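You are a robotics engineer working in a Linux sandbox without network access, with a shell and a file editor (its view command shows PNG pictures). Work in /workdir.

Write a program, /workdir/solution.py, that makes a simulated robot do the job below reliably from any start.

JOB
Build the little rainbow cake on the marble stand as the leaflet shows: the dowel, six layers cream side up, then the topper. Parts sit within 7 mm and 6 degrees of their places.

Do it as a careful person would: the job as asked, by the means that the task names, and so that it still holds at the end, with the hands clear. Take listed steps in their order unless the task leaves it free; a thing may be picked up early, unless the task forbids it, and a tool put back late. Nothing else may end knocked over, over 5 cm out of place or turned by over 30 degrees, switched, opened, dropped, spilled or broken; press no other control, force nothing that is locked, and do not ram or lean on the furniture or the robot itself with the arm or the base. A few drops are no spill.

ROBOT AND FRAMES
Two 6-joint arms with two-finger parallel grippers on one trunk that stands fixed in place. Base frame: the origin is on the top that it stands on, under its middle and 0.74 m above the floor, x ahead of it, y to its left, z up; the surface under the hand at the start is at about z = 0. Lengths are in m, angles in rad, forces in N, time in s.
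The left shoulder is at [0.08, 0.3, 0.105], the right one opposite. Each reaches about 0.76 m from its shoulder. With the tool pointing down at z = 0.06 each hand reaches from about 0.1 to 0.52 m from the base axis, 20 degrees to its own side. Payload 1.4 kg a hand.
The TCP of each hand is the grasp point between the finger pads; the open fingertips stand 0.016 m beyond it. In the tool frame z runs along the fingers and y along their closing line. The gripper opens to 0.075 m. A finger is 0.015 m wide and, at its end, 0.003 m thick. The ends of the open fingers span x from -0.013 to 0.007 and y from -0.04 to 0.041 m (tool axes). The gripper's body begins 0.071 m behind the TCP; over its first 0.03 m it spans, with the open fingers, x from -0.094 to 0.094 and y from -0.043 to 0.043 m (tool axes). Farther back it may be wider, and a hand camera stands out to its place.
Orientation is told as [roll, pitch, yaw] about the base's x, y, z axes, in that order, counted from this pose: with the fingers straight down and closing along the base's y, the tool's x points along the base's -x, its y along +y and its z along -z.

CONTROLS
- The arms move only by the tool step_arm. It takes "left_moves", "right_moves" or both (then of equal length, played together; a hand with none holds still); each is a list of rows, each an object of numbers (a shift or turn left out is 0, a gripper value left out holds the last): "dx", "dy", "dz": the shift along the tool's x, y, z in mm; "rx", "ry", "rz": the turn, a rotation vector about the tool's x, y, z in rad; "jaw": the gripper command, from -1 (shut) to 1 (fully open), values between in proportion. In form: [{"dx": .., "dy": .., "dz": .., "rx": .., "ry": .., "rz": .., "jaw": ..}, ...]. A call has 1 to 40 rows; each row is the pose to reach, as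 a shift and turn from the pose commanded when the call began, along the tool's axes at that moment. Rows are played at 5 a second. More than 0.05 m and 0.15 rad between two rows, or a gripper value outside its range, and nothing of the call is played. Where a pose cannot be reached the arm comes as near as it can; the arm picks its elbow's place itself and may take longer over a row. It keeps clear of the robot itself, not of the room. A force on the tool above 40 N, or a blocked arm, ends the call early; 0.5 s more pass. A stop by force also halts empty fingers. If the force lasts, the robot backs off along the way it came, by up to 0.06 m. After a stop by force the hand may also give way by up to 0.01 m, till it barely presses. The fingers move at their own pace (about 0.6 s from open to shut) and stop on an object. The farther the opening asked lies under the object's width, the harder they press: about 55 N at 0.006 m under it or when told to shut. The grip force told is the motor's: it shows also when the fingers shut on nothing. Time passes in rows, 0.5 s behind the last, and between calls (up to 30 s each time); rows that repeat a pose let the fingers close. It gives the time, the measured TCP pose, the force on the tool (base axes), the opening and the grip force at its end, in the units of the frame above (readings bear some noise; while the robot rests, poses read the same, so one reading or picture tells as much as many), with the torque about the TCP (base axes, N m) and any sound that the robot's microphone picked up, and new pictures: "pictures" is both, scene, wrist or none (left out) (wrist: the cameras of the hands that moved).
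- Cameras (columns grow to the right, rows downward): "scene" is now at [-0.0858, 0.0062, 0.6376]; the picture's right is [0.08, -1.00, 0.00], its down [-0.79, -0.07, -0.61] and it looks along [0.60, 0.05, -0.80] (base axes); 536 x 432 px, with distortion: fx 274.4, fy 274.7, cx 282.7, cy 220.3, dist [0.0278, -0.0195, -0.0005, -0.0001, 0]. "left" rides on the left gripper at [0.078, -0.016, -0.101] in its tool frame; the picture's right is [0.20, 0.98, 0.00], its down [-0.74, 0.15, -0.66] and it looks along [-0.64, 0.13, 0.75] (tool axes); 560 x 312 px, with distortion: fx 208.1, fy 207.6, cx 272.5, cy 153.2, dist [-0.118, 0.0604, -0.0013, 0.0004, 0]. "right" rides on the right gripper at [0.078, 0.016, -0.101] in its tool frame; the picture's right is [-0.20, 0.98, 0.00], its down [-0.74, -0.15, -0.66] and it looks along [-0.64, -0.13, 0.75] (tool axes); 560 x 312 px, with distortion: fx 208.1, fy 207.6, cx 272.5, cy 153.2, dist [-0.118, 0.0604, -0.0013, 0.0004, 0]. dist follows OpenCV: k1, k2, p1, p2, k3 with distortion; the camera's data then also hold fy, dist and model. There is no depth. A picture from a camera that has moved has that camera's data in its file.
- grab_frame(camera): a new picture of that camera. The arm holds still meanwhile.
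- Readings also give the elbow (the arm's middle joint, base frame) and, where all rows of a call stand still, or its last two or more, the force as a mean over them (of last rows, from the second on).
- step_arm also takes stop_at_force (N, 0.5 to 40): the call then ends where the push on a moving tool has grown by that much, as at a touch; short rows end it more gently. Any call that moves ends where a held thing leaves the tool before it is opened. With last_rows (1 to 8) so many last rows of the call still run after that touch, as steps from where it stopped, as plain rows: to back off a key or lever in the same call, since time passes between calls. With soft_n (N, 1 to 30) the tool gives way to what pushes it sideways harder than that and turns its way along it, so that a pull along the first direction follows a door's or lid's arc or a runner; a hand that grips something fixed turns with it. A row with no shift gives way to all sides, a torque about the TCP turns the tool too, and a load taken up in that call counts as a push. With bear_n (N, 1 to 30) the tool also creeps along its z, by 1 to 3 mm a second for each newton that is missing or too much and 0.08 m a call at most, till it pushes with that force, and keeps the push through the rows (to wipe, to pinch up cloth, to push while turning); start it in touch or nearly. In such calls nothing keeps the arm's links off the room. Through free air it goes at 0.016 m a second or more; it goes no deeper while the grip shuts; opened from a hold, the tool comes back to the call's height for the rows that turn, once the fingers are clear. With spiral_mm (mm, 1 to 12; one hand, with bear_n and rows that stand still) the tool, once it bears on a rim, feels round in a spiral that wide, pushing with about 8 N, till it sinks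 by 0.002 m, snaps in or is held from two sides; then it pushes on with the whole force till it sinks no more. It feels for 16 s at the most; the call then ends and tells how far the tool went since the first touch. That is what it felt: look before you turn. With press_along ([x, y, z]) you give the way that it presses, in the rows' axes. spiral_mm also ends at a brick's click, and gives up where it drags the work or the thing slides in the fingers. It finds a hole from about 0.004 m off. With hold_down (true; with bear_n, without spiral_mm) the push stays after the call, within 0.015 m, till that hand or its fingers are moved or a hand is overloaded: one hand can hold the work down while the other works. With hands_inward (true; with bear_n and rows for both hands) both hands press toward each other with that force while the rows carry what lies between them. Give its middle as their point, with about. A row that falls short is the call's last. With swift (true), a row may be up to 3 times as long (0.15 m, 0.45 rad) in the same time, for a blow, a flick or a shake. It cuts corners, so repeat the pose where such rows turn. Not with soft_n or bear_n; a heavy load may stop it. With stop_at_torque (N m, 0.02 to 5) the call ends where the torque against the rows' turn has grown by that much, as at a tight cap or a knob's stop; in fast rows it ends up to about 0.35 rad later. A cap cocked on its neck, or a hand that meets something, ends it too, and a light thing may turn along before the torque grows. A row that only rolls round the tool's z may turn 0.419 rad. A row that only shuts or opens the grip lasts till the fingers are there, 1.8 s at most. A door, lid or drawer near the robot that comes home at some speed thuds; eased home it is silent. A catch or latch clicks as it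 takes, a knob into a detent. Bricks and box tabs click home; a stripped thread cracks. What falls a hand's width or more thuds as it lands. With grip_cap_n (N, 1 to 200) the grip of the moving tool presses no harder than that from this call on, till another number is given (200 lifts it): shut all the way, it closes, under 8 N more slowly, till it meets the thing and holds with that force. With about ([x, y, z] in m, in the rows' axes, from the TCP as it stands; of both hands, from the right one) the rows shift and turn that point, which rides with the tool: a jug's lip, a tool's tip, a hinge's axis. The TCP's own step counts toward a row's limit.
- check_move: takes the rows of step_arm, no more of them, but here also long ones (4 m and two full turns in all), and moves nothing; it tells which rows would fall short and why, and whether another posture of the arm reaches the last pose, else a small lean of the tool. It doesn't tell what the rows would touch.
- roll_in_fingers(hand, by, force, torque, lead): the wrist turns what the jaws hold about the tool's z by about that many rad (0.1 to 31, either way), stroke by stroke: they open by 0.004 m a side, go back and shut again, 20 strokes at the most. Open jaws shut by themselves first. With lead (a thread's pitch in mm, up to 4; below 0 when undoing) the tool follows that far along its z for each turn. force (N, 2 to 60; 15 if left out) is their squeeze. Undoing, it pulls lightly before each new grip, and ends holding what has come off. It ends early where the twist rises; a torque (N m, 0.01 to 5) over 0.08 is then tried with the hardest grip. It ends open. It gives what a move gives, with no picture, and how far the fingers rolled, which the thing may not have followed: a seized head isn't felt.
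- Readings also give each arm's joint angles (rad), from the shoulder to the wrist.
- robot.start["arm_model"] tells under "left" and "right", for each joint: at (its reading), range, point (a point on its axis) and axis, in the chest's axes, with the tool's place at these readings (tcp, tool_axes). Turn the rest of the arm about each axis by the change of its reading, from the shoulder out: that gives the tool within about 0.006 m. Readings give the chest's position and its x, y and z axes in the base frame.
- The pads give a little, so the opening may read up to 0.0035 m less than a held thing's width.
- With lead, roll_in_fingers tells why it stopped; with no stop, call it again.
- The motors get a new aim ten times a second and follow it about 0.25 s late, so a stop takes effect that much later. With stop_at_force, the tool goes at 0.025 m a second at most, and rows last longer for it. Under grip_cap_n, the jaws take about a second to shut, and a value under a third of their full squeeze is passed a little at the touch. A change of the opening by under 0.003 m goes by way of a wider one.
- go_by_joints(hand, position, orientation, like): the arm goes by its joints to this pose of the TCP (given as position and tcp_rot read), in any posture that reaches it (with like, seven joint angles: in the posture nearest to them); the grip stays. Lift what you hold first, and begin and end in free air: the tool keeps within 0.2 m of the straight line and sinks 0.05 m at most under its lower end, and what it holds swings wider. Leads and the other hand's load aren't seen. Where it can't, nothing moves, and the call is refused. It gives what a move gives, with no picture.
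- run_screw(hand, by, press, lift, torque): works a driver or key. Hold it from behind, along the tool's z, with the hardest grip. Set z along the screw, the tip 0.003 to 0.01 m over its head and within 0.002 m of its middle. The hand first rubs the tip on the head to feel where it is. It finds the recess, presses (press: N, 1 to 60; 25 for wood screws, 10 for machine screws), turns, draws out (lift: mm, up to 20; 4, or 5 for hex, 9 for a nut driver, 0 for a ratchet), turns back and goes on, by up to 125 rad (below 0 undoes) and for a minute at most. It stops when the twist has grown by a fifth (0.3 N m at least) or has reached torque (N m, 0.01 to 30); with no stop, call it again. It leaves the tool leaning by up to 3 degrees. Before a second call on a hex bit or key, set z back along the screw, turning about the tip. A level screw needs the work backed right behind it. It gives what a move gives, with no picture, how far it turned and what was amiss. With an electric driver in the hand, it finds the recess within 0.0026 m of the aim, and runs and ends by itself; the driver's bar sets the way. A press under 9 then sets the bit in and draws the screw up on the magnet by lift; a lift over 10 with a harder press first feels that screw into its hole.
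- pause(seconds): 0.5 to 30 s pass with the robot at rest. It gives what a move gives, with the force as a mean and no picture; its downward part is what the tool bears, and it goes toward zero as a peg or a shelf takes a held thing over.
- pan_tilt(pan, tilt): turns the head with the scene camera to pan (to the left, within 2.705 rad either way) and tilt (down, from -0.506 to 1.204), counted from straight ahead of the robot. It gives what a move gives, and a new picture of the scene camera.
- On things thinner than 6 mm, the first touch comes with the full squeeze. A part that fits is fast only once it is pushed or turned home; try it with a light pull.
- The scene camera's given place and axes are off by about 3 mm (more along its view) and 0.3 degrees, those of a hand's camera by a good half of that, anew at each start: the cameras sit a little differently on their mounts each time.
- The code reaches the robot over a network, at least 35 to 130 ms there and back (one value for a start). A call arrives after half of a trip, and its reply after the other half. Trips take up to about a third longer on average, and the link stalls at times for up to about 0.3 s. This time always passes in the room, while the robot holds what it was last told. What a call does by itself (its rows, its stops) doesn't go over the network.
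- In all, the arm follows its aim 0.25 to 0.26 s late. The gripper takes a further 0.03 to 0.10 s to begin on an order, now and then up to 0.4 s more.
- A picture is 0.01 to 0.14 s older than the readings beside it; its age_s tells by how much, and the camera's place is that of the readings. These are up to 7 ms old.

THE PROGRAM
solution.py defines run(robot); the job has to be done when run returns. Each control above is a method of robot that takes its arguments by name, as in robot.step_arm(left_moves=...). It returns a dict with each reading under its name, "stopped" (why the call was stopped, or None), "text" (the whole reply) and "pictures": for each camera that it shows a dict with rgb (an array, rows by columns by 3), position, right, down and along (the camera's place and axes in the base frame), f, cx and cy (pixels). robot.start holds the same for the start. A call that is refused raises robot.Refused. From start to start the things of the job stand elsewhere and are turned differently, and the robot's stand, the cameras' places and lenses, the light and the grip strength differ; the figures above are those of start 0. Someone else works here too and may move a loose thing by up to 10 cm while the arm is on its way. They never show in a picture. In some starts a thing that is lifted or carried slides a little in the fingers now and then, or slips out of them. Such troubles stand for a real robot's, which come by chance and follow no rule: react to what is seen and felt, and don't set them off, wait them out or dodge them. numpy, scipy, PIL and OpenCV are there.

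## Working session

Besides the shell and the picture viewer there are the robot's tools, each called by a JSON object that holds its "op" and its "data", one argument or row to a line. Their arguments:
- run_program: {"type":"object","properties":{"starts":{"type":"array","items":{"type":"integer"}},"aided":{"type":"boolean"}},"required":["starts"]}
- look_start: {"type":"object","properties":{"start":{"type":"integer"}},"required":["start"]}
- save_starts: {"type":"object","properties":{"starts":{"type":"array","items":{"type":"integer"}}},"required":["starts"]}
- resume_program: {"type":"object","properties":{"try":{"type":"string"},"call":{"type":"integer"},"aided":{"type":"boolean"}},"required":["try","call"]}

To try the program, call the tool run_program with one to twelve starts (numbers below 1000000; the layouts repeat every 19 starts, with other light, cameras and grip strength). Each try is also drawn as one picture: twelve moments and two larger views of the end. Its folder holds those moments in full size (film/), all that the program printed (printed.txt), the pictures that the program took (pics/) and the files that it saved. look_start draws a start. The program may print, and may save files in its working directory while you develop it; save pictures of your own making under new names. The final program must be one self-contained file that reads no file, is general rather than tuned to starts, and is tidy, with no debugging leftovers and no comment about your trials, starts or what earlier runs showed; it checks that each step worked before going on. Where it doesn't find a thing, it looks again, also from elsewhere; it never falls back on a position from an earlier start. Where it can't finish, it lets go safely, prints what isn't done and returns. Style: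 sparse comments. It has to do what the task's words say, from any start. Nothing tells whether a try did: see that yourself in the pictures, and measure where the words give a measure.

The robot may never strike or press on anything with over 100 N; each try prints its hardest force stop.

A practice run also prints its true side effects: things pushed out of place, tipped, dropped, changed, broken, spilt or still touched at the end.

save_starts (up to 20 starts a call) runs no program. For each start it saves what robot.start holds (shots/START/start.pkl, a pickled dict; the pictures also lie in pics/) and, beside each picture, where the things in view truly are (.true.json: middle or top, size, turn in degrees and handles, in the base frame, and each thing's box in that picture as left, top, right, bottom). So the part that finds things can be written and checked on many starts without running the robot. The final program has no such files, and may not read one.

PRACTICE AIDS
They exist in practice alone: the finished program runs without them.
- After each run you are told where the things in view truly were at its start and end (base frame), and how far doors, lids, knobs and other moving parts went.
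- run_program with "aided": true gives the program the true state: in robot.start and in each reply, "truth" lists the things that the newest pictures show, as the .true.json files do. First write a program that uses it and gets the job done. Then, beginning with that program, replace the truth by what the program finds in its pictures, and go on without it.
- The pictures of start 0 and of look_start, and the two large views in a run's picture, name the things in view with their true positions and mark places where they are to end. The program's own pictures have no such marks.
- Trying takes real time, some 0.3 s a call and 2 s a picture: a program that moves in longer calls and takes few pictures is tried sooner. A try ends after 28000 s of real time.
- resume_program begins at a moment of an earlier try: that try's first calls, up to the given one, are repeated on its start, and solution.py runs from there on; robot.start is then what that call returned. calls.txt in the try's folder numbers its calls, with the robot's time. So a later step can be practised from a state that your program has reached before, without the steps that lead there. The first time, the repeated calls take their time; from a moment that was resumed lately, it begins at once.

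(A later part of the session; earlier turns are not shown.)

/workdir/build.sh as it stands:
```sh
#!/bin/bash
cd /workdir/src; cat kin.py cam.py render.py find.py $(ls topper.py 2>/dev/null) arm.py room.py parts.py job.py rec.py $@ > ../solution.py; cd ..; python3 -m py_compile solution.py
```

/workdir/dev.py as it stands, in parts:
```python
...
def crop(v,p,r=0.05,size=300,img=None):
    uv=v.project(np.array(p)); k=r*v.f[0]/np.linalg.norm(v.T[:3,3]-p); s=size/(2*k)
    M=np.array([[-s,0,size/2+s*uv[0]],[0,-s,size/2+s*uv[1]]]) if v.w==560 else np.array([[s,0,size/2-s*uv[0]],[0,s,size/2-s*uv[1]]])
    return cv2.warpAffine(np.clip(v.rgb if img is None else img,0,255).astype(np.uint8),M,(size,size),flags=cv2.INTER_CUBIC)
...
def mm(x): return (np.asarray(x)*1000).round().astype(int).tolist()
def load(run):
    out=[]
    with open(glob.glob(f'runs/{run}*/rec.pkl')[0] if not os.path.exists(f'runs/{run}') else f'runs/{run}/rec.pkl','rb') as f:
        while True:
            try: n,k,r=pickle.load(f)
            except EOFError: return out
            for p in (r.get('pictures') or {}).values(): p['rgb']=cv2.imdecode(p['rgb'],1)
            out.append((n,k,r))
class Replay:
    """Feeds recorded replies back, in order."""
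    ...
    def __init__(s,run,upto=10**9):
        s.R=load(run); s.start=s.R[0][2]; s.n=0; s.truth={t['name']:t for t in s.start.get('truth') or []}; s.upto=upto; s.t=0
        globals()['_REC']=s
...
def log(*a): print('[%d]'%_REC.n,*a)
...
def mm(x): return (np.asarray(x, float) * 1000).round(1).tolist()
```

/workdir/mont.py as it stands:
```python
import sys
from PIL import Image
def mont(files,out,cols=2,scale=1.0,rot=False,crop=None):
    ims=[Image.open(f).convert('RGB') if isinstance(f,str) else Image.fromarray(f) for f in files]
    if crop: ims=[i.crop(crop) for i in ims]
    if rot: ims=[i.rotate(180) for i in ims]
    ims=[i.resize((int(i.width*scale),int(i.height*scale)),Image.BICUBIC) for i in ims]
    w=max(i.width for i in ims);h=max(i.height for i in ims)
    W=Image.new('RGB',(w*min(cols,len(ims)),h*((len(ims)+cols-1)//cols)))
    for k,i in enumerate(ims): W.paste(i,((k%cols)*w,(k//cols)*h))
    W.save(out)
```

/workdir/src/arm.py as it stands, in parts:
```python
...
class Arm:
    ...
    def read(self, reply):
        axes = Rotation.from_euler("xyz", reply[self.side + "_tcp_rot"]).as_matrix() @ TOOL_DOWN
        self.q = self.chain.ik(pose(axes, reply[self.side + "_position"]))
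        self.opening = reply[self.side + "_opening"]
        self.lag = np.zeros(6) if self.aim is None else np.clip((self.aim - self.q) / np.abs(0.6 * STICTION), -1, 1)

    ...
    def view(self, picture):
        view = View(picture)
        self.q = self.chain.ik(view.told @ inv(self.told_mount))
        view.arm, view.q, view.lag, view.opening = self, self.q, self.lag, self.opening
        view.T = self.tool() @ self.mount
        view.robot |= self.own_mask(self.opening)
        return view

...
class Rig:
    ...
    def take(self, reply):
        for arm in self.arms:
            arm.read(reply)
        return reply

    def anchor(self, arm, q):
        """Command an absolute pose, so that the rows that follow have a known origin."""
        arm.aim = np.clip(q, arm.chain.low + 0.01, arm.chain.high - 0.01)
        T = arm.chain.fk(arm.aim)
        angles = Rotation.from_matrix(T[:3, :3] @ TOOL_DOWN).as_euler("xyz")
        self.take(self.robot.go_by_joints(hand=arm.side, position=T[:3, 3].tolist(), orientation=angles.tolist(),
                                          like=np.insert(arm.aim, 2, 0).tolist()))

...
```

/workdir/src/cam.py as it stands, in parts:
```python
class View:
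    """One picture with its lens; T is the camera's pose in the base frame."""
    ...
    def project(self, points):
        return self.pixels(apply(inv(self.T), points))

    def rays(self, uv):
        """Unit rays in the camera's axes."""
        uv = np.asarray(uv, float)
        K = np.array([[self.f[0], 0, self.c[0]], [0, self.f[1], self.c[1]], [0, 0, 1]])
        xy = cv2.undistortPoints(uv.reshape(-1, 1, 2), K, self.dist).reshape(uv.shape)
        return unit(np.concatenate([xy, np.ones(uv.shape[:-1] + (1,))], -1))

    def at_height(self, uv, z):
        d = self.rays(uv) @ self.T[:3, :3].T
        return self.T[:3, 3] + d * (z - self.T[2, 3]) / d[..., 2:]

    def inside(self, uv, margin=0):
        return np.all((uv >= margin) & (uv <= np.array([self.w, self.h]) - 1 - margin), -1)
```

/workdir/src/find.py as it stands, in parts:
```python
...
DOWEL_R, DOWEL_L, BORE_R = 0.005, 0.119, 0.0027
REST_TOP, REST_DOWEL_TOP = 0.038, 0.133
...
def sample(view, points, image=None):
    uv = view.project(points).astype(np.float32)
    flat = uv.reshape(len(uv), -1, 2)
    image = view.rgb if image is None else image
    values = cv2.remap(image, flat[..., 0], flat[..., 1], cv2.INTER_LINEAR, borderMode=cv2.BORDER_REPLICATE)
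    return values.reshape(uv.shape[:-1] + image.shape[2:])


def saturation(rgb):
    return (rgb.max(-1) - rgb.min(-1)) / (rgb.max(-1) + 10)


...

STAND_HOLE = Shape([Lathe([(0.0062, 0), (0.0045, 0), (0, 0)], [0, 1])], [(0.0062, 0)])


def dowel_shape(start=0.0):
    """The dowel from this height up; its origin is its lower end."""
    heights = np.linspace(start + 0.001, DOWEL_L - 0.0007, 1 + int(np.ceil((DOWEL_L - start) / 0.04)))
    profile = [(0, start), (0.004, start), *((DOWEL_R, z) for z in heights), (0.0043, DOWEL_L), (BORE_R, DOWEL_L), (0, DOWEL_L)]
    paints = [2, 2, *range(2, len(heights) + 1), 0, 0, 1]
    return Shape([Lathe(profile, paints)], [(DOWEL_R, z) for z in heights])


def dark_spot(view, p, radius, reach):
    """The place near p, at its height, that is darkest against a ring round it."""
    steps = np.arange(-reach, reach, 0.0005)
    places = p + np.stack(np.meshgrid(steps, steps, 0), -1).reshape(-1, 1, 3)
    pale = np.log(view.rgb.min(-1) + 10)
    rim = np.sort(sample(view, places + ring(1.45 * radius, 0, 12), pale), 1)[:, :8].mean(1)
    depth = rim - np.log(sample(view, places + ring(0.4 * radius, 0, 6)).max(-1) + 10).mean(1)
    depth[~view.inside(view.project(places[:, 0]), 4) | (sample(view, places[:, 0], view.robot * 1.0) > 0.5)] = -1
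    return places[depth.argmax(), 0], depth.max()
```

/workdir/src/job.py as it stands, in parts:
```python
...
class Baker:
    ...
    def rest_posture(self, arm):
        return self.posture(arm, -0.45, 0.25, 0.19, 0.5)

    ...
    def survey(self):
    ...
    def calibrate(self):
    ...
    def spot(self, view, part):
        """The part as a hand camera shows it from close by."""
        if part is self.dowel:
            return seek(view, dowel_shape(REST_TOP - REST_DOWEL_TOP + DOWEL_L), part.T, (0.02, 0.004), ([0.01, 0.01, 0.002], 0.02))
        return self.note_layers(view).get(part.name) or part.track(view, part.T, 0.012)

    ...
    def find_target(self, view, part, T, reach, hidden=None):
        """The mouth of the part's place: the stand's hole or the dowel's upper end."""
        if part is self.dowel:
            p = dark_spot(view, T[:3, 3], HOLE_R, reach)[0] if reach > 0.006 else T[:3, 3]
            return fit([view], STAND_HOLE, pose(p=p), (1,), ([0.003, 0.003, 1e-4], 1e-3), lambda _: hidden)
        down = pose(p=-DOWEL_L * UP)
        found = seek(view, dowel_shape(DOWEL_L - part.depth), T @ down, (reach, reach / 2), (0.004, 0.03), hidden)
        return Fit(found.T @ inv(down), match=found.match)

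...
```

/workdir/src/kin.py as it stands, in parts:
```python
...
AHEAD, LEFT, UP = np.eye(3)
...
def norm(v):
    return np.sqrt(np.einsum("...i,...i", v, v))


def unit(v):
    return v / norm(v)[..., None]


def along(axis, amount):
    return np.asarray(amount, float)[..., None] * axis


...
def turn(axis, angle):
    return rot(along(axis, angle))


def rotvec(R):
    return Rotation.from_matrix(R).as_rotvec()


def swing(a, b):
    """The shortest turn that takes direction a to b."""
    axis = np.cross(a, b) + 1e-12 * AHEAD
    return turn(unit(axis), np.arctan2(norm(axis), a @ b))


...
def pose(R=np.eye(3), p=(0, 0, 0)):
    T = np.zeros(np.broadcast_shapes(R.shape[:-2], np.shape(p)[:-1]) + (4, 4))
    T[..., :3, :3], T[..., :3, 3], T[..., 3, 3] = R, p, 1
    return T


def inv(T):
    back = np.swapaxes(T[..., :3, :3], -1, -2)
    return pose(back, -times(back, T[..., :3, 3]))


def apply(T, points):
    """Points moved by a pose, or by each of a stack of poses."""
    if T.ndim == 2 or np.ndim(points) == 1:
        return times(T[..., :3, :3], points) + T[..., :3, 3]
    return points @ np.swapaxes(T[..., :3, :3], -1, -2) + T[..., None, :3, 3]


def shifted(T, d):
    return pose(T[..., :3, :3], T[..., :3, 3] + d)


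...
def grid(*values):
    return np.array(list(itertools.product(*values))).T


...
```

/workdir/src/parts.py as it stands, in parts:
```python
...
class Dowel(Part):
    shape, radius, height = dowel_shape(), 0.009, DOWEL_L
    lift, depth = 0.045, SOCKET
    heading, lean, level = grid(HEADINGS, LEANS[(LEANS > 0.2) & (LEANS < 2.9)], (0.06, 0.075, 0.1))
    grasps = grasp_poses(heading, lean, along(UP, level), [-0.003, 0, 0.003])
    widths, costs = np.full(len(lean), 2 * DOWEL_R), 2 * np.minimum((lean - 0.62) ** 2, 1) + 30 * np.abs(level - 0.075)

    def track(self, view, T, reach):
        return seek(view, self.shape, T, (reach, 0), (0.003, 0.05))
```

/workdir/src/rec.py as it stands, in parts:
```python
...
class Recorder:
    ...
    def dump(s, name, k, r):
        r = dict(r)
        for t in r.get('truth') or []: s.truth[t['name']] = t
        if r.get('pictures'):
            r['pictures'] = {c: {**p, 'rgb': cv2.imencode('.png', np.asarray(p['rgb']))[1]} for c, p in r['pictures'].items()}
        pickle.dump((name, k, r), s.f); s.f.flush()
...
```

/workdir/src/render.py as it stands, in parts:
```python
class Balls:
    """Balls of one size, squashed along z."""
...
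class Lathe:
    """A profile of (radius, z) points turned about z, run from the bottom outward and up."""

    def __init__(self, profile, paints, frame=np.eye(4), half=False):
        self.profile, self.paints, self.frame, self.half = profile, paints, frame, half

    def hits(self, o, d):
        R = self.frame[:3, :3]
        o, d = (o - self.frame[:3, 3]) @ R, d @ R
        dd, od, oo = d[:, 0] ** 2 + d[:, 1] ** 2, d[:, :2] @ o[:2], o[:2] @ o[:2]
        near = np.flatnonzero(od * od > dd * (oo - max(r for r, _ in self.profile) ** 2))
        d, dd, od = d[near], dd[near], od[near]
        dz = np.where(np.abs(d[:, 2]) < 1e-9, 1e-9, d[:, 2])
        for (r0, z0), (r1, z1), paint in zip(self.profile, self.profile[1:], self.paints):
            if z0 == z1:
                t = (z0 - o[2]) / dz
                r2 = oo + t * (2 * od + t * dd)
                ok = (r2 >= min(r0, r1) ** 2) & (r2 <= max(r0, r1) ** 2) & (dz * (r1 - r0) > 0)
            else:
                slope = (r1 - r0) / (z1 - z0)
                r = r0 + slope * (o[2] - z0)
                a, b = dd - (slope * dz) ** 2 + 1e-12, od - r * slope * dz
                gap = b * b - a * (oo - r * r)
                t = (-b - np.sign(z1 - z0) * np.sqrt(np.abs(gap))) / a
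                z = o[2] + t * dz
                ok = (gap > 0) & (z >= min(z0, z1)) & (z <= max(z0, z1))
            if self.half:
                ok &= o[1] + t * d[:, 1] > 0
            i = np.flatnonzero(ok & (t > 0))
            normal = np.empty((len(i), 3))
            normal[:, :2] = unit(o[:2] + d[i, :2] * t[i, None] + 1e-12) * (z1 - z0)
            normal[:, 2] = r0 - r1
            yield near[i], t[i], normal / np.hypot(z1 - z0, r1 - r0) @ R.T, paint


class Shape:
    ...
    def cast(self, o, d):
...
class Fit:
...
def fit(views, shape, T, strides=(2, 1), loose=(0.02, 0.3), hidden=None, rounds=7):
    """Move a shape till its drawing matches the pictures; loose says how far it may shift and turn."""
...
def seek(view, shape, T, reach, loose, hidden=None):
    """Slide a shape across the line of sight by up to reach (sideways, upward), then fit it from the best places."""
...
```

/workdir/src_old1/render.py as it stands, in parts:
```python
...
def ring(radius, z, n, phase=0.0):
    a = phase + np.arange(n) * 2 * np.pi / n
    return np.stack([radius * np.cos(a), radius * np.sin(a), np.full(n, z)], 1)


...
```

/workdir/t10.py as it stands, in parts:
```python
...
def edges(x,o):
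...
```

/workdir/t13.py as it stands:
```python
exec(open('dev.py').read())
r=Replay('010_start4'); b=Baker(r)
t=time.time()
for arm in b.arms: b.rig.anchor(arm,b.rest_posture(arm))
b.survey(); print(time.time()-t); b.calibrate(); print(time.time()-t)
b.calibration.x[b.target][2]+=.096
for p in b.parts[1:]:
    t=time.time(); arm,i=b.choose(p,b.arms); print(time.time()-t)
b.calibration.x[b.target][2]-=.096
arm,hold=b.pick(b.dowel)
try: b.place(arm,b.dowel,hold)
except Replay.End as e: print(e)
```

```bash
cd /workdir && cat >> src/find.py <<'E'


def trace_dowel(view, T, start, reach, tilt, hidden=False):
    """Move the dowel across the line of sight onto a pale, even stripe between two edges."""
    heights, cell = np.arange(start + 0.003, DOWEL_L - 0.002, 0.001), DOWEL_R / 10
    middle = apply(T, heights.mean() * UP)
    side = unit(np.cross(T[:3, 2], middle - view.T[:3, 3]))
    half = int((reach + 0.06 * tilt) / cell) + 16
    points = apply(T, along(UP, heights))[:, None] + along(side, np.arange(-half, half + 1) * cell)
    strip = sample(view, points)
    free = (sample(view, points, (view.robot | hidden) * 1.0) < 0.5) & view.inside(view.project(points))
    edge, rough = (norm(ndimage.gaussian_filter(np.log(strip + 10), (1.5, 1, 0), order)) for order in ((0, 1, 0), (1, 0, 0)))
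    edge, rough = (edge / (edge + 0.025) - 0.3) * free, rough / (rough + 0.05)
    unlike = ndimage.uniform_filter1d((rough + 4 * np.maximum(saturation(strip) - 0.2, 0)) * free, 13, axis=1)
    score = np.roll(edge, 10, 1) + np.roll(edge, -10, 1) - unlike
    offsets, slopes = grid(np.arange(-reach, reach, cell), np.arange(-tilt, tilt + 0.005, 0.01))
    columns = half + (offsets[:, None] + slopes[:, None] * (heights - heights.mean())) / cell
    scores = score[np.arange(len(heights)), columns.round().astype(int)].sum(1) / max(free.mean(1).sum(), 5)
    best = (scores - 0.1 * (offsets / reach) ** 2 - 0.05 * (slopes / tilt) ** 2).argmax()
    R = swing(T[:3, 2], T[:3, 2] + slopes[best] * side) @ T[:3, :3]
    return pose(R, middle + offsets[best] * side - heights.mean() * R[:, 2]), scores[best]


def fit_dowel(view, T, start, reach, tilt, hidden=False):
    T, score = trace_dowel(view, T, start, reach, tilt, hidden)
    found = fit([view], dowel_shape(start), T, (1,), (0.0007, 0.01), lambda _: hidden, 4)
    return Fit(found.T, match=score)


def slide_to_foot(view, T, level):
    """Move a standing dowel along the line of sight till it meets the wood at that level."""
    heights = np.arange(-0.02, 0.02, 0.0005)
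    foot = apply(T, (level - T[2, 3]) * UP)
    near = unit((view.T[:3, 3] - foot) * [1, 1, 0]) * (DOWEL_R + 0.0012)
    points = foot + near + along(UP, heights)
    step = ndimage.gaussian_filter1d(saturation(sample(view, points)), 3, order=1)
    return shifted(T, view.at_height(view.project(points[step.argmin()]), level) - near - foot)
E
cat >> dev.py <<'E'
def outline(v,shape,T,r=0.07,size=380,at=None,col=(255,0,0)):
    p=apply(T,shape.hull).mean(0) if at is None else at
    im=crop(v,p,r,size); uv=v.project(p); s=size/(2*r*v.f[0]/np.linalg.norm(v.T[:3,3]-p))*(-1 if v.w==560 else 1)
    g=np.stack(np.meshgrid(np.arange(size),np.arange(size)),-1); C=inv(T)@v.T
    d,n,k=shape.cast(C[:3,3],v.rays((g-size/2)/s+uv).reshape(-1,3)@C[:3,:3].T)
    m=(k>=0).reshape(size,size).astype(np.uint8); e=(m-cv2.erode(m,np.ones((3,3))))>0
    e&=((g.sum(-1)//4)%2==0); im[e]=col
    return im
E
cat > t14.py <<'E'
exec(open('dev.py').read())
ims=[]
for run in ('010_start4','010_start8'):
  r=Replay(run); b=Baker(r)
  for arm in b.arms: b.rig.anchor(arm,b.rest_posture(arm))
  b.survey(); b.calibrate()
  for n,k,rep in r.R[r.n+1:]:
    if n!='grab_frame': b.rig.take(rep); continue
    arm=b.arms[k['camera']=='right']; arm.lag=np.zeros(6); v=arm.view(rep['pictures'][arm.side])
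    c=np.array([t for t in rep['truth'] if t['name']=='cake dowel'][0]['centre']); T=pose(p=c-.0595*UP)
    st=.024 if c[2]<.08 else 0
    t=time.time();T1,s=trace_dowel(v,T,st,.02,.08); f=fit_dowel(v,T,st,.02,.08);t=time.time()-t
    T2=slide_to_foot(v,f.T,REST_TOP) if st else f.T
    print(mm(T1[:3,3]-T[:3,3]),mm(T1[:3,2]),round(s,2),mm(f.p-T[:3,3]),mm(f.axis),mm(T2[:3,3]-T[:3,3]),round(t,2))
    ims.append(outline(v,dowel_shape(st),T2,0.06))
mont(ims,'v/a.png',4)
E
python3 t14.py
```

```text
[0.8, -5.4, 0.0] [0.0, -0.0, 1000.0] 1.04 [1.2, -5.5, 0.0] [6.5, 3.8, 1000.0] [-9.1, -6.5, 0.0] 0.04
[0.5, -3.5, 0.0] [0.0, -0.0, 1000.0] 1.06 [1.9, -3.1, 0.5] [26.9, 2.6, 999.6] [8.2, -2.4, 0.5] 0.05
[0.4, -3.0, 0.0] [0.0, -0.0, 1000.0] 0.46 [1.5, -3.1, 1.4] [11.6, 2.8, 999.9] [7.8, -2.5, 1.4] 0.04
[0.6, -3.8, 0.0] [2.9, -19.8, 999.8] 0.6 [1.6, -3.8, 0.9] [8.5, -14.6, 999.9] [1.6, -3.8, 0.9] 0.05
[1.8, -2.7, 0.0] [-11.0, 16.7, 999.8] 0.28 [6.2, 0.2, -1.4] [-44.1, -6.1, 999.0] [6.2, 0.2, -1.4] 0.05
[0.6, 0.6, 0.0] [14.2, 14.1, 999.8] 0.47 [-0.3, 0.1, 0.2] [10.3, 34.9, 999.3] [-0.3, 0.1, 0.2] 0.03
[2.6, -3.7, 0.0] [0.0, -0.0, 1000.0] 0.28 [3.3, -1.9, -1.5] [-0.1, -18.6, 999.8] [3.3, -1.9, -1.5] 0.05
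[1.1, 1.1, 0.0] [-7.1, -7.0, 1000.0] 0.41 [0.4, 0.1, -0.2] [2.3, 12.3, 999.9] [0.4, 0.1, -0.2] 0.04
[0.1, -0.5, 0.0] [0.0, -0.0, 1000.0] 0.96 [0.3, -1.2, -0.5] [-21.5, 4.5, 999.8] [-9.4, -2.1, -0.4] 0.04
[-0.1, 1.3, 0.0] [-1.1, 9.9, 1000.0] 1.09 [2.5, 2.0, -2.0] [27.7, 11.2, 999.6] [-9.7, 0.4, -2.0] 0.05
[-0.2, 2.0, 0.0] [0.0, -0.0, 1000.0] 0.43 [0.0, 2.4, 1.8] [11.7, -7.2, 999.9] [-9.7, 1.2, 1.8] 0.04
[-0.1, 0.6, 0.0] [1.2, -9.9, 1000.0] 0.66 [-1.7, 0.2, 0.6] [3.1, -6.8, 1000.0] [-1.7, 0.2, 0.6] 0.05
```

View /workdir/v/a.png

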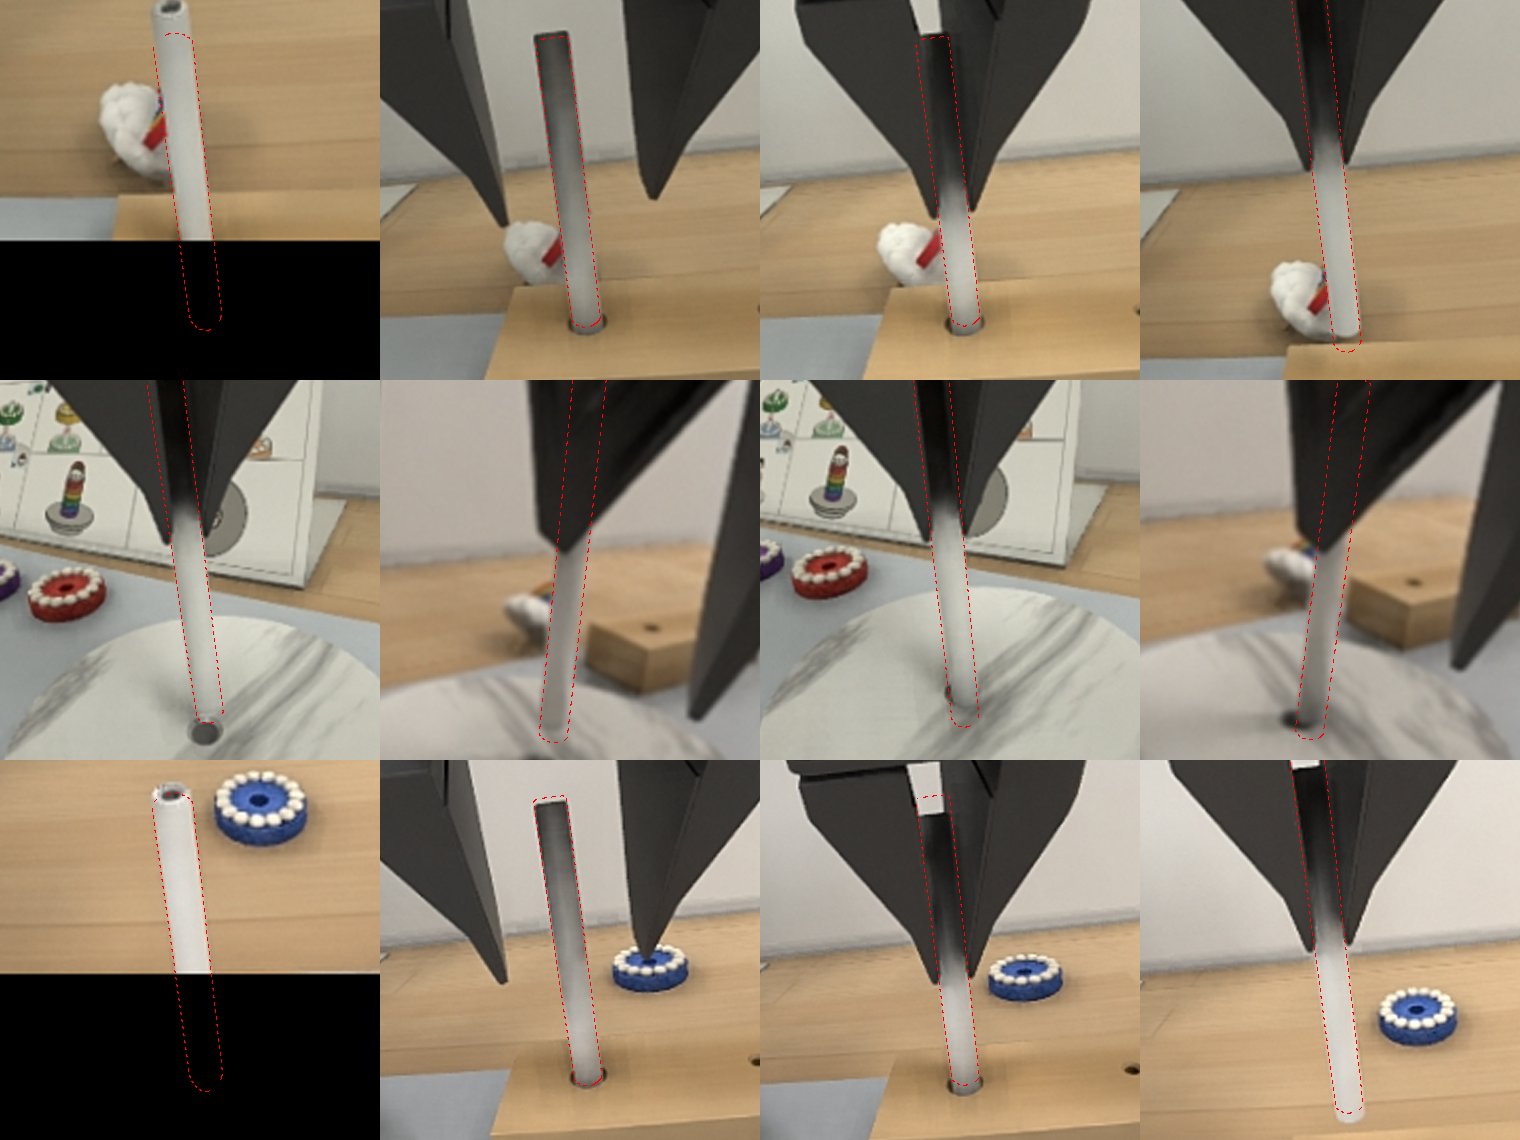

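```bash
cd /workdir && python3 - <<'E'
s=open('src/find.py').read()
a=s.index('    offsets, slopes = grid(np.arange(-reach, reach, cell)')
s=s[:a]+'''    offset = slope = 0.0
    for span, step, lean in ((reach, cell, np.arange(-tilt, tilt + 0.005, 0.01)), (cell, cell / 5, np.linspace(-0.008, 0.008, 9))):
        offsets, slopes = grid(offset + np.arange(-span, span + step / 2, step), slope + lean)
        columns = half + (offsets[:, None] + slopes[:, None] * (heights - heights.mean())) / cell
        scores = ndimage.map_coordinates(score, np.broadcast_arrays(np.arange(len(heights)), columns), order=2).sum(1)
        scores /= max(free.mean(1).sum(), 5)
        best = (scores - 0.05 * (offsets / reach) ** 2 - 0.05 * (slopes / tilt) ** 2).argmax()
        offset, slope = offsets[best], slopes[best]
    R = swing(T[:3, 2], T[:3, 2] + slope * side) @ T[:3, :3]
    return Fit(pose(R, middle + offset * side - heights.mean() * R[:, 2]), match=scores[best])


def slide_to_foot(view, T, level):
    """Move a standing dowel along the line of sight till it meets the wood at that level."""
    foot = apply(T, (level - T[2, 3]) * UP)
    near = unit((view.T[:3, 3] - foot) * [1, 1, 0]) * (DOWEL_R + 0.0012)
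    points = foot + near + along(UP, np.arange(-0.016, 0.016, 0.0005))
    step = ndimage.gaussian_filter1d(saturation(sample(view, points)), 3, order=1)
    if step.min() > -0.012 or not view.inside(view.project(points)).all():
        return T
    return shifted(T, view.at_height(view.project(points[step.argmin()]), level) - near - foot)


def slide_to_bore(view, T, reach):
    """Move the dowel along its length till its upper end lies on the dark bore."""
    shifts = along(T[:3, 2], np.arange(-reach, reach, 0.00025))
    tops = apply(T, DOWEL_L * UP) + shifts
    side = unit(np.cross(T[:3, 2], tops[0] - view.T[:3, 3])) * 0.0038
    bore, *rim = (np.log(sample(view, tops + d).mean(-1) + 10) for d in (0, side, -side, -0.003 * UP))
    depth = np.mean(rim, 0) / 2 + np.min(rim, 0) / 2 - bore
    log('bore', round(depth.max(), 2), mm(shifts[depth.argmax(), 2]))
    return shifted(T, shifts[depth.argmax()]) if depth.max() > 0.1 else T
'''
a=s.index('def dowel_shape');b=s.index('def dark_spot')
s=s[:a]+s[b:]
s=s.replace("[(0.0062, 0)])\n","[(0.0062, 0)])\nDOWEL = Shape([Lathe([(0, 0), (DOWEL_R, 0), (DOWEL_R, DOWEL_L), (0, DOWEL_L)], [0] * 3)],\n              [(DOWEL_R, z) for z in np.linspace(0, DOWEL_L, 5)])\n")
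open('src/find.py','w').write(s)
s=open('src/parts.py').read()
s=s.replace("dowel_shape()","DOWEL").replace("return seek(view, self.shape, T, (reach, 0), (0.003, 0.05))","return trace_dowel(view, T, 0, reach, 0.1)")
open('src/parts.py','w').write(s)
s=open('src/job.py').read()
s=s.replace('''            return seek(view, dowel_shape(REST_TOP - REST_DOWEL_TOP + DOWEL_L), part.T, (0.02, 0.004), ([0.01, 0.01, 0.002], 0.02))
''','''            found = trace_dowel(view, part.T, REST_TOP - part.T[2, 3], 0.02, 0.06)
            return Fit(slide_to_foot(view, found.T, REST_TOP), match=found.match + 0.3)
''')
s=s.replace('''        found = seek(view, dowel_shape(DOWEL_L - part.depth), T @ down, (reach, reach / 2), (0.004, 0.03), hidden)
        return Fit(found.T @ inv(down), match=found.match)''','''        found = trace_dowel(view, T @ down, DOWEL_L - part.depth, reach, 0.05, False if hidden is None else hidden)
        T = found.T if hidden is not None else slide_to_bore(view, found.T, 0.008)
        return Fit(T @ inv(down), match=found.match)''')
open('src/job.py','w').write(s)
E
./build.sh; python3 t13.py 2>&1 | tail -9
```

```text
[18] at grasp [461.5, -204.0, 14.0] [0.4, -4.0, 1000.0] 0.75 off [1.8, -0.9, 8.1] lag [-1.4, 46.1, -43.9, 31.5, -13.3, -17.1]
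[20] at grasp [461.5, -204.1, 14.0] [1.3, -11.9, 999.9] 0.56 off [32.1, 0.8, 50.0] lag [1.5, 60.3, 141.3, -153.4, -5.0, -16.7]
Traceback (most recent call last):
  File "/workdir/t13.py", line 10, in <module>
    arm,hold=b.pick(b.dowel)
             ~~~~~~^^^^^^^^^
  File "src/job.py", line 170, in pick
    raise Trouble(f"the {part.name} is not where it was")
Trouble: the dowel is not where it was
```

{"op": "run_program", "data": {
  "starts": [4,8],
  "aided": true
}}

```text
start 4: the program ran to its end; ended at 84 s after 44 calls; force stops 0; side effects: cake dowel is still touched; picture: runs/011_start4/film.png
truly, at the start (base frame, m): marble cake stand middle [0.361, -0.033, 0.025], turned -105.0 degrees; cake dowel middle [0.451, -0.2, 0.074], turned -90.0 degrees; purple sponge layer middle [0.432, 0.207, 0.017], turned -88.0 degrees; blue sponge layer middle [0.196, -0.053, 0.016], turned 61.0 degrees; green sponge layer middle [0.245, 0.106, 0.017], turned -14.0 degrees; yellow sponge layer middle [0.191, -0.222, 0.016], turned -99.0 degrees; orange sponge layer middle [0.245, 0.232, 0.017], turned 65.0 degrees; red sponge layer middle [0.448, 0.129, 0.017], turned 17.0 degrees; rainbow topper middle [0.529, -0.177, 0.023], turned 176.0 degrees; pink sponge layer middle [0.351, -0.3, 0.016], turned -90.0 degrees; dowel rest middle [0.451, -0.23, 0.023], turned -90.0 degrees; brown sponge layer middle [0.256, -0.3, 0.016], turned -90.0 degrees; tea towel middle [0.285, 0.447, 0.021], its own corners [[0.403, 0.466, 0.001], [0.276, 0.52, 0.001], [0.217, 0.379, 0.001], [0.245, 0.336, 0.0]], 22% lying open; rainbow cake leaflet middle [0.623, 0.192, 0.133], turned -89.0 degrees; grey backdrop board middle [0.341, -0.03, 0.004], turned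 -90.0 degrees
truly, at the end (base frame, m): marble cake stand middle [0.361, -0.033, 0.025], turned -105.0 degrees; cake dowel middle [0.361, -0.031, 0.109], turned -114.0 degrees; purple sponge layer middle [0.432, 0.207, 0.017], turned -88.0 degrees; blue sponge layer middle [0.196, -0.053, 0.016], turned 61.0 degrees; green sponge layer middle [0.245, 0.106, 0.017], turned -14.0 degrees; yellow sponge layer middle [0.191, -0.222, 0.016], turned -99.0 degrees; orange sponge layer middle [0.245, 0.232, 0.017], turned 65.0 degrees; red sponge layer middle [0.448, 0.129, 0.017], turned 17.0 degrees; rainbow topper middle [0.529, -0.177, 0.023], turned 176.0 degrees; grey backdrop board middle [0.341, -0.03, 0.004], turned -90.0 degrees; rainbow cake leaflet middle [0.623, 0.192, 0.133], turned -89.0 degrees; dowel rest middle [0.451, -0.23, 0.023], turned -90.0 degrees; pink sponge layer middle [0.351, -0.3, 0.016], turned -90.0 degrees; brown sponge layer middle [0.256, -0.3, 0.016], turned -90.0 degrees; tea towel middle [0.285, 0.447, 0.021], its own corners [[0.403, 0.466, 0.001], [0.276, 0.52, 0.001], [0.217, 0.379, 0.001], [0.245, 0.336, 0.0]], 22% lying open
Traceback (most recent call last):
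  File "solution.py", line 1363, in run
    try: _run(Recorder(robot))
         ~~~~^^^^^^^^^^^^^^^^^
  File "solution.py", line 1328, in run
    Baker(robot).build()
    ~~~~~~~~~~~~~~~~~~^^
  File "solution.py", line 1324, in build
    self.place(arm, part, hold)
    ~~~~~~~~~~^^^^^^^^^^^^^^^^^
  File "solution.py", line 1290, in place
    raise Trouble(f"the {part.name} would not go on")
<run_path>.Trouble: the dowel would not go on

start 8: the program ran to its end; ended at 75 s after 42 calls; force stops 0; side effects: cake purple is still touched; picture: runs/011_start8/film.png
truly, at the start (base frame, m): marble cake stand middle [0.395, -0.053, 0.025], turned 173.0 degrees; cake dowel middle [0.451, -0.205, 0.074], turned -89.0 degrees; purple sponge layer middle [0.364, 0.126, 0.017], turned 31.0 degrees; blue sponge layer middle [0.613, -0.24, 0.008], turned -142.0 degrees; green sponge layer middle [0.418, 0.262, 0.017], turned -83.0 degrees; yellow sponge layer middle [0.443, -0.354, 0.016], turned 54.0 degrees; orange sponge layer middle [0.212, 0.173, 0.017], turned 153.0 degrees; red sponge layer middle [0.182, -0.033, 0.016], turned 171.0 degrees; rainbow topper middle [0.313, -0.211, 0.039], turned -53.0 degrees; pink sponge layer middle [0.352, -0.306, 0.016], turned -89.0 degrees; dowel rest middle [0.451, -0.235, 0.023], turned -89.0 degrees; brown sponge layer middle [0.257, -0.308, 0.016], turned -89.0 degrees; tea towel middle [0.285, 0.447, 0.021], its own corners [[0.403, 0.466, 0.001], [0.276, 0.52, 0.001], [0.217, 0.379, 0.001], [0.244, 0.337, 0.0]], 22% lying open; rainbow cake leaflet middle [0.624, 0.236, 0.133], turned -90.0 degrees; grey backdrop board middle [0.338, -0.036, 0.004], turned -89.0 degrees
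truly, at the end (base frame, m): marble cake stand middle [0.396, -0.052, 0.025], turned 173.0 degrees; cake dowel middle [0.396, -0.052, 0.078], turned -118.0 degrees; purple sponge layer middle [0.366, 0.126, 0.042], turned 31.0 degrees; blue sponge layer middle [0.613, -0.24, 0.008], turned -142.0 degrees; green sponge layer middle [0.419, 0.262, 0.017], turned -83.0 degrees; yellow sponge layer middle [0.443, -0.354, 0.016], turned 54.0 degrees; orange sponge layer middle [0.214, 0.173, 0.017], turned 153.0 degrees; red sponge layer middle [0.183, -0.032, 0.016], turned 171.0 degrees; rainbow topper middle [0.313, -0.211, 0.039], turned -53.0 degrees; grey backdrop board middle [0.339, -0.036, 0.004], turned -89.0 degrees; dowel rest middle [0.451, -0.235, 0.023], turned -89.0 degrees; rainbow cake leaflet middle [0.624, 0.236, 0.133], turned -90.0 degrees; pink sponge layer middle [0.352, -0.306, 0.016], turned -89.0 degrees; brown sponge layer middle [0.257, -0.307, 0.016], turned -89.0 degrees; tea towel middle [0.284, 0.446, 0.021], its own corners [[0.403, 0.466, 0.001], [0.276, 0.52, 0.001], [0.216, 0.379, 0.001], [0.244, 0.337, 0.0]], 22% lying open
ing), target - (seat @ arm.mount)[:3, 3])
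  File "solution.py", line 1216, in viewpoint
    room = np.minimum(self.room.distance(body).min(-1), apart(body, busy) - 0.015)
                                                        ~~~~~^^^^^^^^^^^^
  File "solution.py", line 912, in apart
    return np.minimum(cKDTree(others.reshape(-1, 3)).query(points, distance_upper_bound=0.1)[0].min(-1), 0.1)
                      ~~~~~~~^^^^^^^^^^^^^^^^^^^^^^^
  File "scipy/spatial/_ckdtree.pyx", line 560, in scipy.spatial._ckdtree.cKDTree.__init__
ValueError: data must be finite, check for nan or inf values
```

```bash
cd /workdir; for r in runs/011*; do cut -c1-330 $r/log.txt | sed 's/np.float64//g' | grep -v ' way '; done
```

```text
[12 16s] choose dowel right costs [(1.14), (0.01)] lean 0.58 q [ 0.2425  0.1601  1.8581  0.5498  1.5383 -0.0593]
[14 25s] spot [458.1, -202.7, 14.0] [-0.3, 2.0, 1000.0] 1.2 was [457.5, -202.5, 14.0] ('TRUE', [451, -200, 74], 0, -90.0)
[14 25s] choose dowel right costs [(0.01)] lean 0.58 q [ 0.2416  0.1622  1.8556  0.5502  1.5379 -0.06  ]
[16 32s] at grasp [458.7, -202.6, 14.0] [-0.0, -0.0, 1000.0] 1.54 off [-1.0, -1.8, 0.3] lag [-3.8, -0.3, -6.1, 2.2, -3.2, -0.4]
[17 34s] opening 8.4
[18 36s] viewpoint left 728 [(-0.6), (0.24), (0.25), (0.5), (0.2)] room 41.3
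[21 45s]    right held [363.7, -31.3, 62.1] [-2.4, -9.3, 1000.0] 0.49 target [369.3, -35.3, 42.0] [-0.0, 0.1, 1000.0] 0.91
[22 45s]    left held [365.9, -40.3, 62.1] [-2.4, -9.3, 1000.0] 0.43 target [371.3, -44.3, 42.0] [0.1, 0.0, 1000.0] 0.98
[22 45s] offset [-5.4, 3.9, 20.1] miss [-6.9, 2.2] axis [-2.4, -9.3, 1000.0] upright [0.1, 0.1, 1000.0] target [369.1, -35.2, 42.0] lag [-3.8, -2.0, -2.7, -0.6, -0.6, -3.1] ('TRUE', [356, -30, 120], 1, -115.0) [0.361, -0.033, 0.025]
[24 50s]    right held [368.3, -34.4, 49.6] [3.3, -3.0, 1000.0] 0.46 target [369.8, -34.8, 42.0] [-0.1, 0.0, 1000.0] 0.94
[25 50s]    left held [371.1, -43.7, 49.6] [5.2, -2.7, 1000.0] 0.48 target [371.3, -44.3, 42.0] [0.1, 0.0, 1000.0] 1
[25 50s] offset [-0.1, -0.1, 7.4] miss [-0.8, -0.9] axis [5.4, -3.8, 1000.0] upright [0.1, -0.0, 1000.0] target [368.4, -34.3, 42.2] lag [-2.1, -4.1, -0.8, -3.9, 1.7, 0.6] ('TRUE', [361, -32, 107], 1, -115.0) [0.361, -0.033, 0.025]
[27 55s]    right held [368.3, -34.4, 51.7] [2.9, 3.8, 1000.0] 0.49 target [370.0, -35.4, 42.2] [-0.0, 0.0, 1000.0] 0.94
[28 55s]    left held [371.2, -43.1, 51.5] [0.9, 3.5, 1000.0] 0.5 target [371.3, -44.3, 42.0] [0.1, 0.0, 1000.0] 1
[28 55s] offset [0.1, 0.4, 9.2] miss [-0.8, -0.6] axis [0.7, 4.5, 1000.0] upright [0.1, -0.0, 1000.0] target [368.2, -34.8, 42.5] lag [-0.8, -1.2, 1.0, -6.6, 1.0, 1.3] ('TRUE', [361, -31, 109], 2, -115.0) [0.361, -0.033, 0.025]
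[30 60s]    right held [367.8, -33.4, 50.2] [2.3, 9.1, 1000.0] 0.45 target [369.4, -34.7, 42.5] [-0.1, 0.1, 1000.0] 0.93
[31 60s]    left held [370.7, -42.8, 49.7] [4.3, 9.4, 999.9] 0.5 target [371.3, -44.3, 42.0] [0.1, 0.0, 1000.0] 1
[31 60s] offset [-0.5, 1.0, 7.6] miss [-1.2, 0.1] axis [4.5, 8.3, 1000.0] upright [0.1, 0.0, 1000.0] target [368.3, -34.4, 42.6] lag [-3.8, -3.1, -2.9, -1.2, -0.8, -1.2] ('TRUE', [360, -31, 108], 1, -115.0) [0.361, -0.033, 0.025]
[33 64s]    right held [367.2, -33.2, 49.5] [-0.0, -5.4, 1000.0] 0.47 target [369.7, -34.1, 42.6] [-0.1, -0.1, 1000.0] 0.93
[34 64s]    left held [370.5, -43.1, 48.9] [2.0, -5.1, 1000.0] 0.49 target [371.3, -44.3, 42.0] [0.1, 0.0, 1000.0] 1
[34 64s] offset [-0.6, 0.3, 6.7] miss [-1.3, -0.4] axis [2.1, -6.1, 1000.0] upright [0.1, -0.1, 1000.0] target [367.8, -33.5, 42.8] lag [-3.7, -1.5, -7.8, -0.7, 0.5, -1.4] ('TRUE', [360, -32, 107], 1, -115.0) [0.361, -0.033, 0.025]
[36 69s]    right held [367.1, -33.2, 49.4] [4.7, 15.3, 999.9] 0.46 target [369.1, -33.9, 42.9] [-0.0, -0.0, 1000.0] 0.94
[37 69s]    left held [370.4, -43.4, 48.6] [-5.2, 13.8, 999.9] 0.47 target [371.3, -44.3, 42.0] [0.1, 0.0, 1000.0] 1
[37 69s] offset [-0.8, 0.3, 6.4] miss [-1.4, -0.4] axis [-6.0, 18.8, 999.8] upright [0.1, -0.1, 1000.0] target [367.9, -33.5, 43.0] lag [-3.1, 0.1, -12.1, 4.6, -0.1, 0.8] ('TRUE', [360, -31, 107], 2, -114.0) [0.361, -0.033, 0.025]
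[39 74s]    right held [367.3, -32.5, 50.1] [0.1, -1.7, 1000.0] 0.43 target [368.9, -34.4, 43.0] [-0.0, 0.1, 1000.0] 0.94
[40 74s]    left held [370.0, -42.3, 49.1] [11.9, 0.2, 999.9] 0.47 target [371.3, -44.3, 42.0] [0.1, 0.0, 1000.0] 1
[40 74s] offset [-1.2, 1.8, 7.0] miss [-1.9, 1.1] axis [12.9, -5.8, 999.9] upright [0.1, 0.1, 1000.0] target [368.5, -34.3, 43.0] lag [-4.1, -1.8, -7.6, 0.6, -0.7, -2.4] ('TRUE', [360, -31, 108], 1, -114.0) [0.361, -0.033, 0.025]
[42 79s]    right held [368.2, -33.8, 50.1] [-1.0, -1.1, 1000.0] 0.46 target [369.2, -34.7, 43.1] [-0.0, 0.1, 1000.0] 0.94
[43 79s]    left held [370.9, -43.3, 49.1] [-6.9, -2.1, 1000.0] 0.47 target [371.3, -44.3, 42.0] [0.1, 0.0, 1000.0] 1
[43 79s] offset [-0.3, 0.7, 7.0] miss [-1.0, -0.1] axis [-7.4, 1.0, 1000.0] upright [0.1, 0.0, 1000.0] target [368.6, -34.5, 43.1] lag [-2.9, -3.1, -6.9, -0.6, -1.3, -1.8] ('TRUE', [360, -31, 108], 1, -114.0) [0.361, -0.033, 0.025]
[44 84s] Traceback (most recent call last):
  File "solution.py", line 1363, in run
    try: _run(Recorder(robot))
         ~~~~^^^^^^^^^^^^^^^^^
  File "solution.py", line 1328, in run
    Baker(robot).build()
    ~~~~~~~~~~~~~~~~~~^^
  File "solution.py", line 1324, in build
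    self.place(arm, part, hold)
    ~~~~~~~~~~^^^^^^^^^^^^^^^^^
  File "solution.py", line 1290, in place
    raise Trouble(f"the {part.name} would not go on")
<run_path>.Trouble: the dowel would not go on

[44 84s] real 208 cpu 12
[12 15s] choose dowel right costs [(1.03), (0.01)] lean 0.58 q [ 0.2611  0.1433  1.869   0.5233  1.5852 -0.0763]
[14 24s] spot [445.7, -204.3, 14.0] [-1.2, 7.9, 1000.0] 1.25 was [450.0, -200.0, 14.0] ('TRUE', [451, -205, 74], 0, -89.0)
[14 24s] choose dowel right costs [(0.01)] lean 0.58 q [ 0.252   0.1234  1.8919  0.5197  1.5803 -0.084 ]
[16 31s] at grasp [444.4, -204.0, 13.9] [-1.7, 11.9, 999.9] 1.52 off [0.2, 0.4, -0.9] lag [-0.6, -0.2, -7.8, 3.8, -1.6, -0.2]
[17 32s] opening 8.6
[18 34s] viewpoint left 735 [(-0.6), (0.24), (0.25), (0.5), (0.2)] room 43.7
[21 43s]    right held [393.3, -48.5, 58.8] [9.9, 0.6, 1000.0] 0.5 target [395.8, -54.1, 42.0] [0.0, 0.1, 1000.0] 0.85
[22 43s]    left held [393.8, -37.5, 58.8] [37.3, 6.2, 999.3] 0.34 target [394.8, -43.5, 42.0] [0.2, 0.0, 1000.0] 0.98
[22 43s] offset [-0.8, 4.9, 16.5] miss [-2.2, 3.5] axis [41.2, -11.9, 999.1] upright [0.2, 0.0, 1000.0] target [394.1, -53.4, 42.3] lag [0.8, -4.4, -8.8, -0.4, 3.3, -2.2] ('TRUE', [396, -49, 116], 1, -119.0) [0.395, -0.053, 0.025]
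[24 48s]    right held [393.1, -51.0, 51.1] [-4.6, -15.0, 999.9] 0.49 target [395.5, -53.1, 42.3] [-0.0, 0.1, 1000.0] 0.9
[25 48s]    left held [395.0, -40.9, 50.9] [-16.4, -17.3, 999.7] 0.37 target [394.8, -43.5, 42.0] [0.2, 0.0, 1000.0] 1
[25 48s] offset [0.5, 0.9, 8.5] miss [-0.3, 0.1] axis [-18.0, -9.5, 999.8] upright [0.2, -0.0, 1000.0] target [392.6, -51.9, 42.7] lag [-2.3, 1.9, -5.5, -0.4, 1.3, -3.3] ('TRUE', [394, -53, 108], 1, -119.0) [0.395, -0.053, 0.025]
[26 50s] sunk [-0.6, 0.7, 16.1] of 17.5 lag [-0.2, 23.2, -1.9, 3.5, 3.1, -2.1]
[28 53s] seated [0.3, 0.5, 3.1] down 23.0 23.0 lag [-2.1, 10.2, -6.0, 8.4, -4.4, 6.6]
[30 55s] pushed [-0.3, -0.5, 2.7] ('TRUE', [394, -53, 78], 1, -118.0)
[32 58s] pushed [-1.3, -1.0, 2.0] ('TRUE', [394, -53, 78], 2, -118.0)
[36 62s] placed ('TRUE', [396, -52, 78], 0, -118.0) ('TRUE', [396, -52, 78], 0, -118.0) [0.396, -0.052, 0.025]
[36 62s] choose purple left costs [(0.56), (1.09)] lean 0.58 q [ 0.5141  0.0266  2.2745  0.2344  1.5518 -0.0332]
[38 65s] spot [362.3, 133.6, 10.8] [-9.2, 3.5, 1000.0] 0.89 was [364.1, 134.1, 8.1] ('TRUE', [365, 126, 17], 0, 31.0)
[38 65s] choose purple left costs [(0.56)] lean 0.58 q [ 0.5193  0.0123  2.2785  0.2387  1.5547 -0.0299]
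[40 72s] at grasp [360.0, 131.3, 8.0] [-5.8, 9.6, 999.9] 0.85 off [-1.1, 0.0, 0.9] lag [-3.2, -1.4, -5.7, -0.1, -1.5, -0.0]
[41 74s] opening 54.8
[42 76s] Traceback (most recent call last):
  File "solution.py", line 1363, in run
    try: _run(Recorder(robot))
         ~~~~^^^^^^^^^^^^^^^^^
  File "solution.py", line 1328, in run
    Baker(robot).build()
    ~~~~~~~~~~~~~~~~~~^^
  File "solution.py", line 1324, in build
    self.place(arm, part, hold)
    ~~~~~~~~~~^^^^^^^^^^^^^^^^^
  File "solution.py", line 1240, in place
    q = self.viewpoint(watcher, points, arm.body(np.vstack([stations, arm.q]), opening), target - (seat @ arm.mount)[:3, 3])
  File "solution.py", line 1216, in viewpoint
    room = np.minimum(self.room.distance(body).min(-1), apart(body, busy) - 0.015)
                                                        ~~~~~^^^^^^^^^^^^
  File "solution.py", line 912, in apart
    return np.minimum(cKDTree(others.reshape(-1, 3)).query(points, distance_upper_bound=0.1)[0].min(-1), 0.1)
                      ~~~~~~~^^^^^^^^^^^^^^^^^^^^^^^
  File "scipy/spatial/_ckdtree.pyx", line 560, in scipy.spatial._ckdtree.cKDTree.__init__
ValueError: data must be finite, check for nan or inf values

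[42 76s] real 360 cpu 14
```

```bash
cd /workdir && python3 - <<'E'
s=open('src/render.py').read()
s=s.replace('''    def __init__(self, profile, paints, frame=np.eye(4), half=False):
        self.profile, self.paints, self.frame, self.half = profile, paints, frame, half''','''    def __init__(self, profile, paints, frame=np.eye(4), cut=None):
        self.profile, self.paints, self.frame, self.cut = profile, paints, frame, cut''')
s=s.replace('''            if self.half:
                ok &= o[1] + t * d[:, 1] > 0''','''            if self.cut is not None:
                ok &= o[1] + t * d[:, 1] > self.cut''')
open('src/render.py','w').write(s)
E
cat > t15.py <<'E'
exec(open('dev.py').read())
P0=dict(za=39.5,ro=21.5,ri=3.0,th=6.0,zb=23.0,lr=18.0,br=7.0,bh=5.0,lz=28.0,ph=0.0,d1=20.0,z1=32.0,d2=13.0,z2=37.0,z3=39.0,pr=1.6,n=11)
def make(P):
    p={k:v*1e-3 for k,v in P.items()}
    radii=np.linspace(p['ri'],p['ro'],7); h=p['th']/2
    arch=Lathe([*((r,-h) for r in radii),*((r,h) for r in radii[::-1]),(radii[0],-h)],[2,3,4,5,6,7,7,7,6,5,4,3,2,2],pose(turn(AHEAD,np.pi/2),p['za']*UP),-0.012)
    cloud=Lathe([(0,p['zb']),(p['lr']+.002,p['zb']),(p['d1'],p['z1']),(p['d2'],p['z2']),(0,p['z3'])],[8,0,0,0])
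    lobes=Balls(ring(p['lr'],p['lz'],int(P['n']),P['ph']/20),p['br'],p['bh'],0)
    pin=Lathe([(0,0),(p['pr'],.003),(p['pr'],p['zb'])],[1,1])
    return Shape([arch,cloud,lobes,pin],[(0.001,0),(.025,.024),(.025,.032),(.019,.05),(.008,.061)])
data=[]
for s in (8,3):
    d=pickle.load(open(f'runs/007_start{s}/cal.pkl','rb'))
    tr=d['truth']; tr={t['name']:t for t in tr} if isinstance(tr,list) else tr
    t=tr['rainbow topper']; c=np.array(t['centre']); T=pose(turn(UP,np.radians(t['yaw'])),[c[0],c[1],.008])
    for e in d['log']:
        if e['tag']=='top':
            v=View(e['pic']); f=seek(v,make(P0),T,(.015,.015),(.02,.1)); f=fit([v],make(P0),f.T,(2,1),(.02,.1)); data.append([v,f.T,T]); print(s,mm(f.p-T[:3,3]),mm(rotvec((f.T@inv(T))[:3,:3])),round(f.match,3))
pickle.dump([(d[1],d[2]) for d in data],open('top_fit.pkl','wb'))
mont([outline(v,make(P0),T,.045,300) for v,T,_ in data],'v/a.png',5)
E
time python3 t15.py
```

```text
8 [1.9, -0.2, 0.2] [-38.0, -28.9, 89.7] 0.82
8 [4.6, 3.1, 0.3] [-16.7, -39.7, 115.1] 0.827
8 [6.3, 6.5, 1.1] [-4.8, -38.4, 110.4] 0.809
8 [2.3, -0.4, -0.6] [-74.7, -91.4, 69.7] 0.76
8 [4.8, 0.4, 3.5] [-46.3, -99.1, 87.9] 0.766
8 [0.6, -0.7, 6.1] [-67.2, 44.4, 81.3] 0.725
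8 [14.9, 6.6, 9.8] [-19.2, -272.6, -186.2] 0.848
3 [5.8, -1.4, 0.0] [-31.1, -36.9, 15.8] 0.841
3 [5.8, 3.5, 1.3] [10.0, -37.6, 40.6] 0.859
3 [5.0, 6.0, 0.7] [5.9, -33.9, 44.0] 0.821
3 [5.2, -4.0, 0.6] [-60.7, -73.1, -9.0] 0.826
3 [7.7, 2.6, 4.9] [5.8, -97.0, 32.5] 0.805
3 [4.8, 0.9, 8.5] [-65.5, -4.5, -2.4] 0.787
3 [-0.1, 1.1, 10.6] [-90.8, 116.7, -200.9] 0.919
real	0m32.589s
user	0m56.616s
sys	0m2.375s
```

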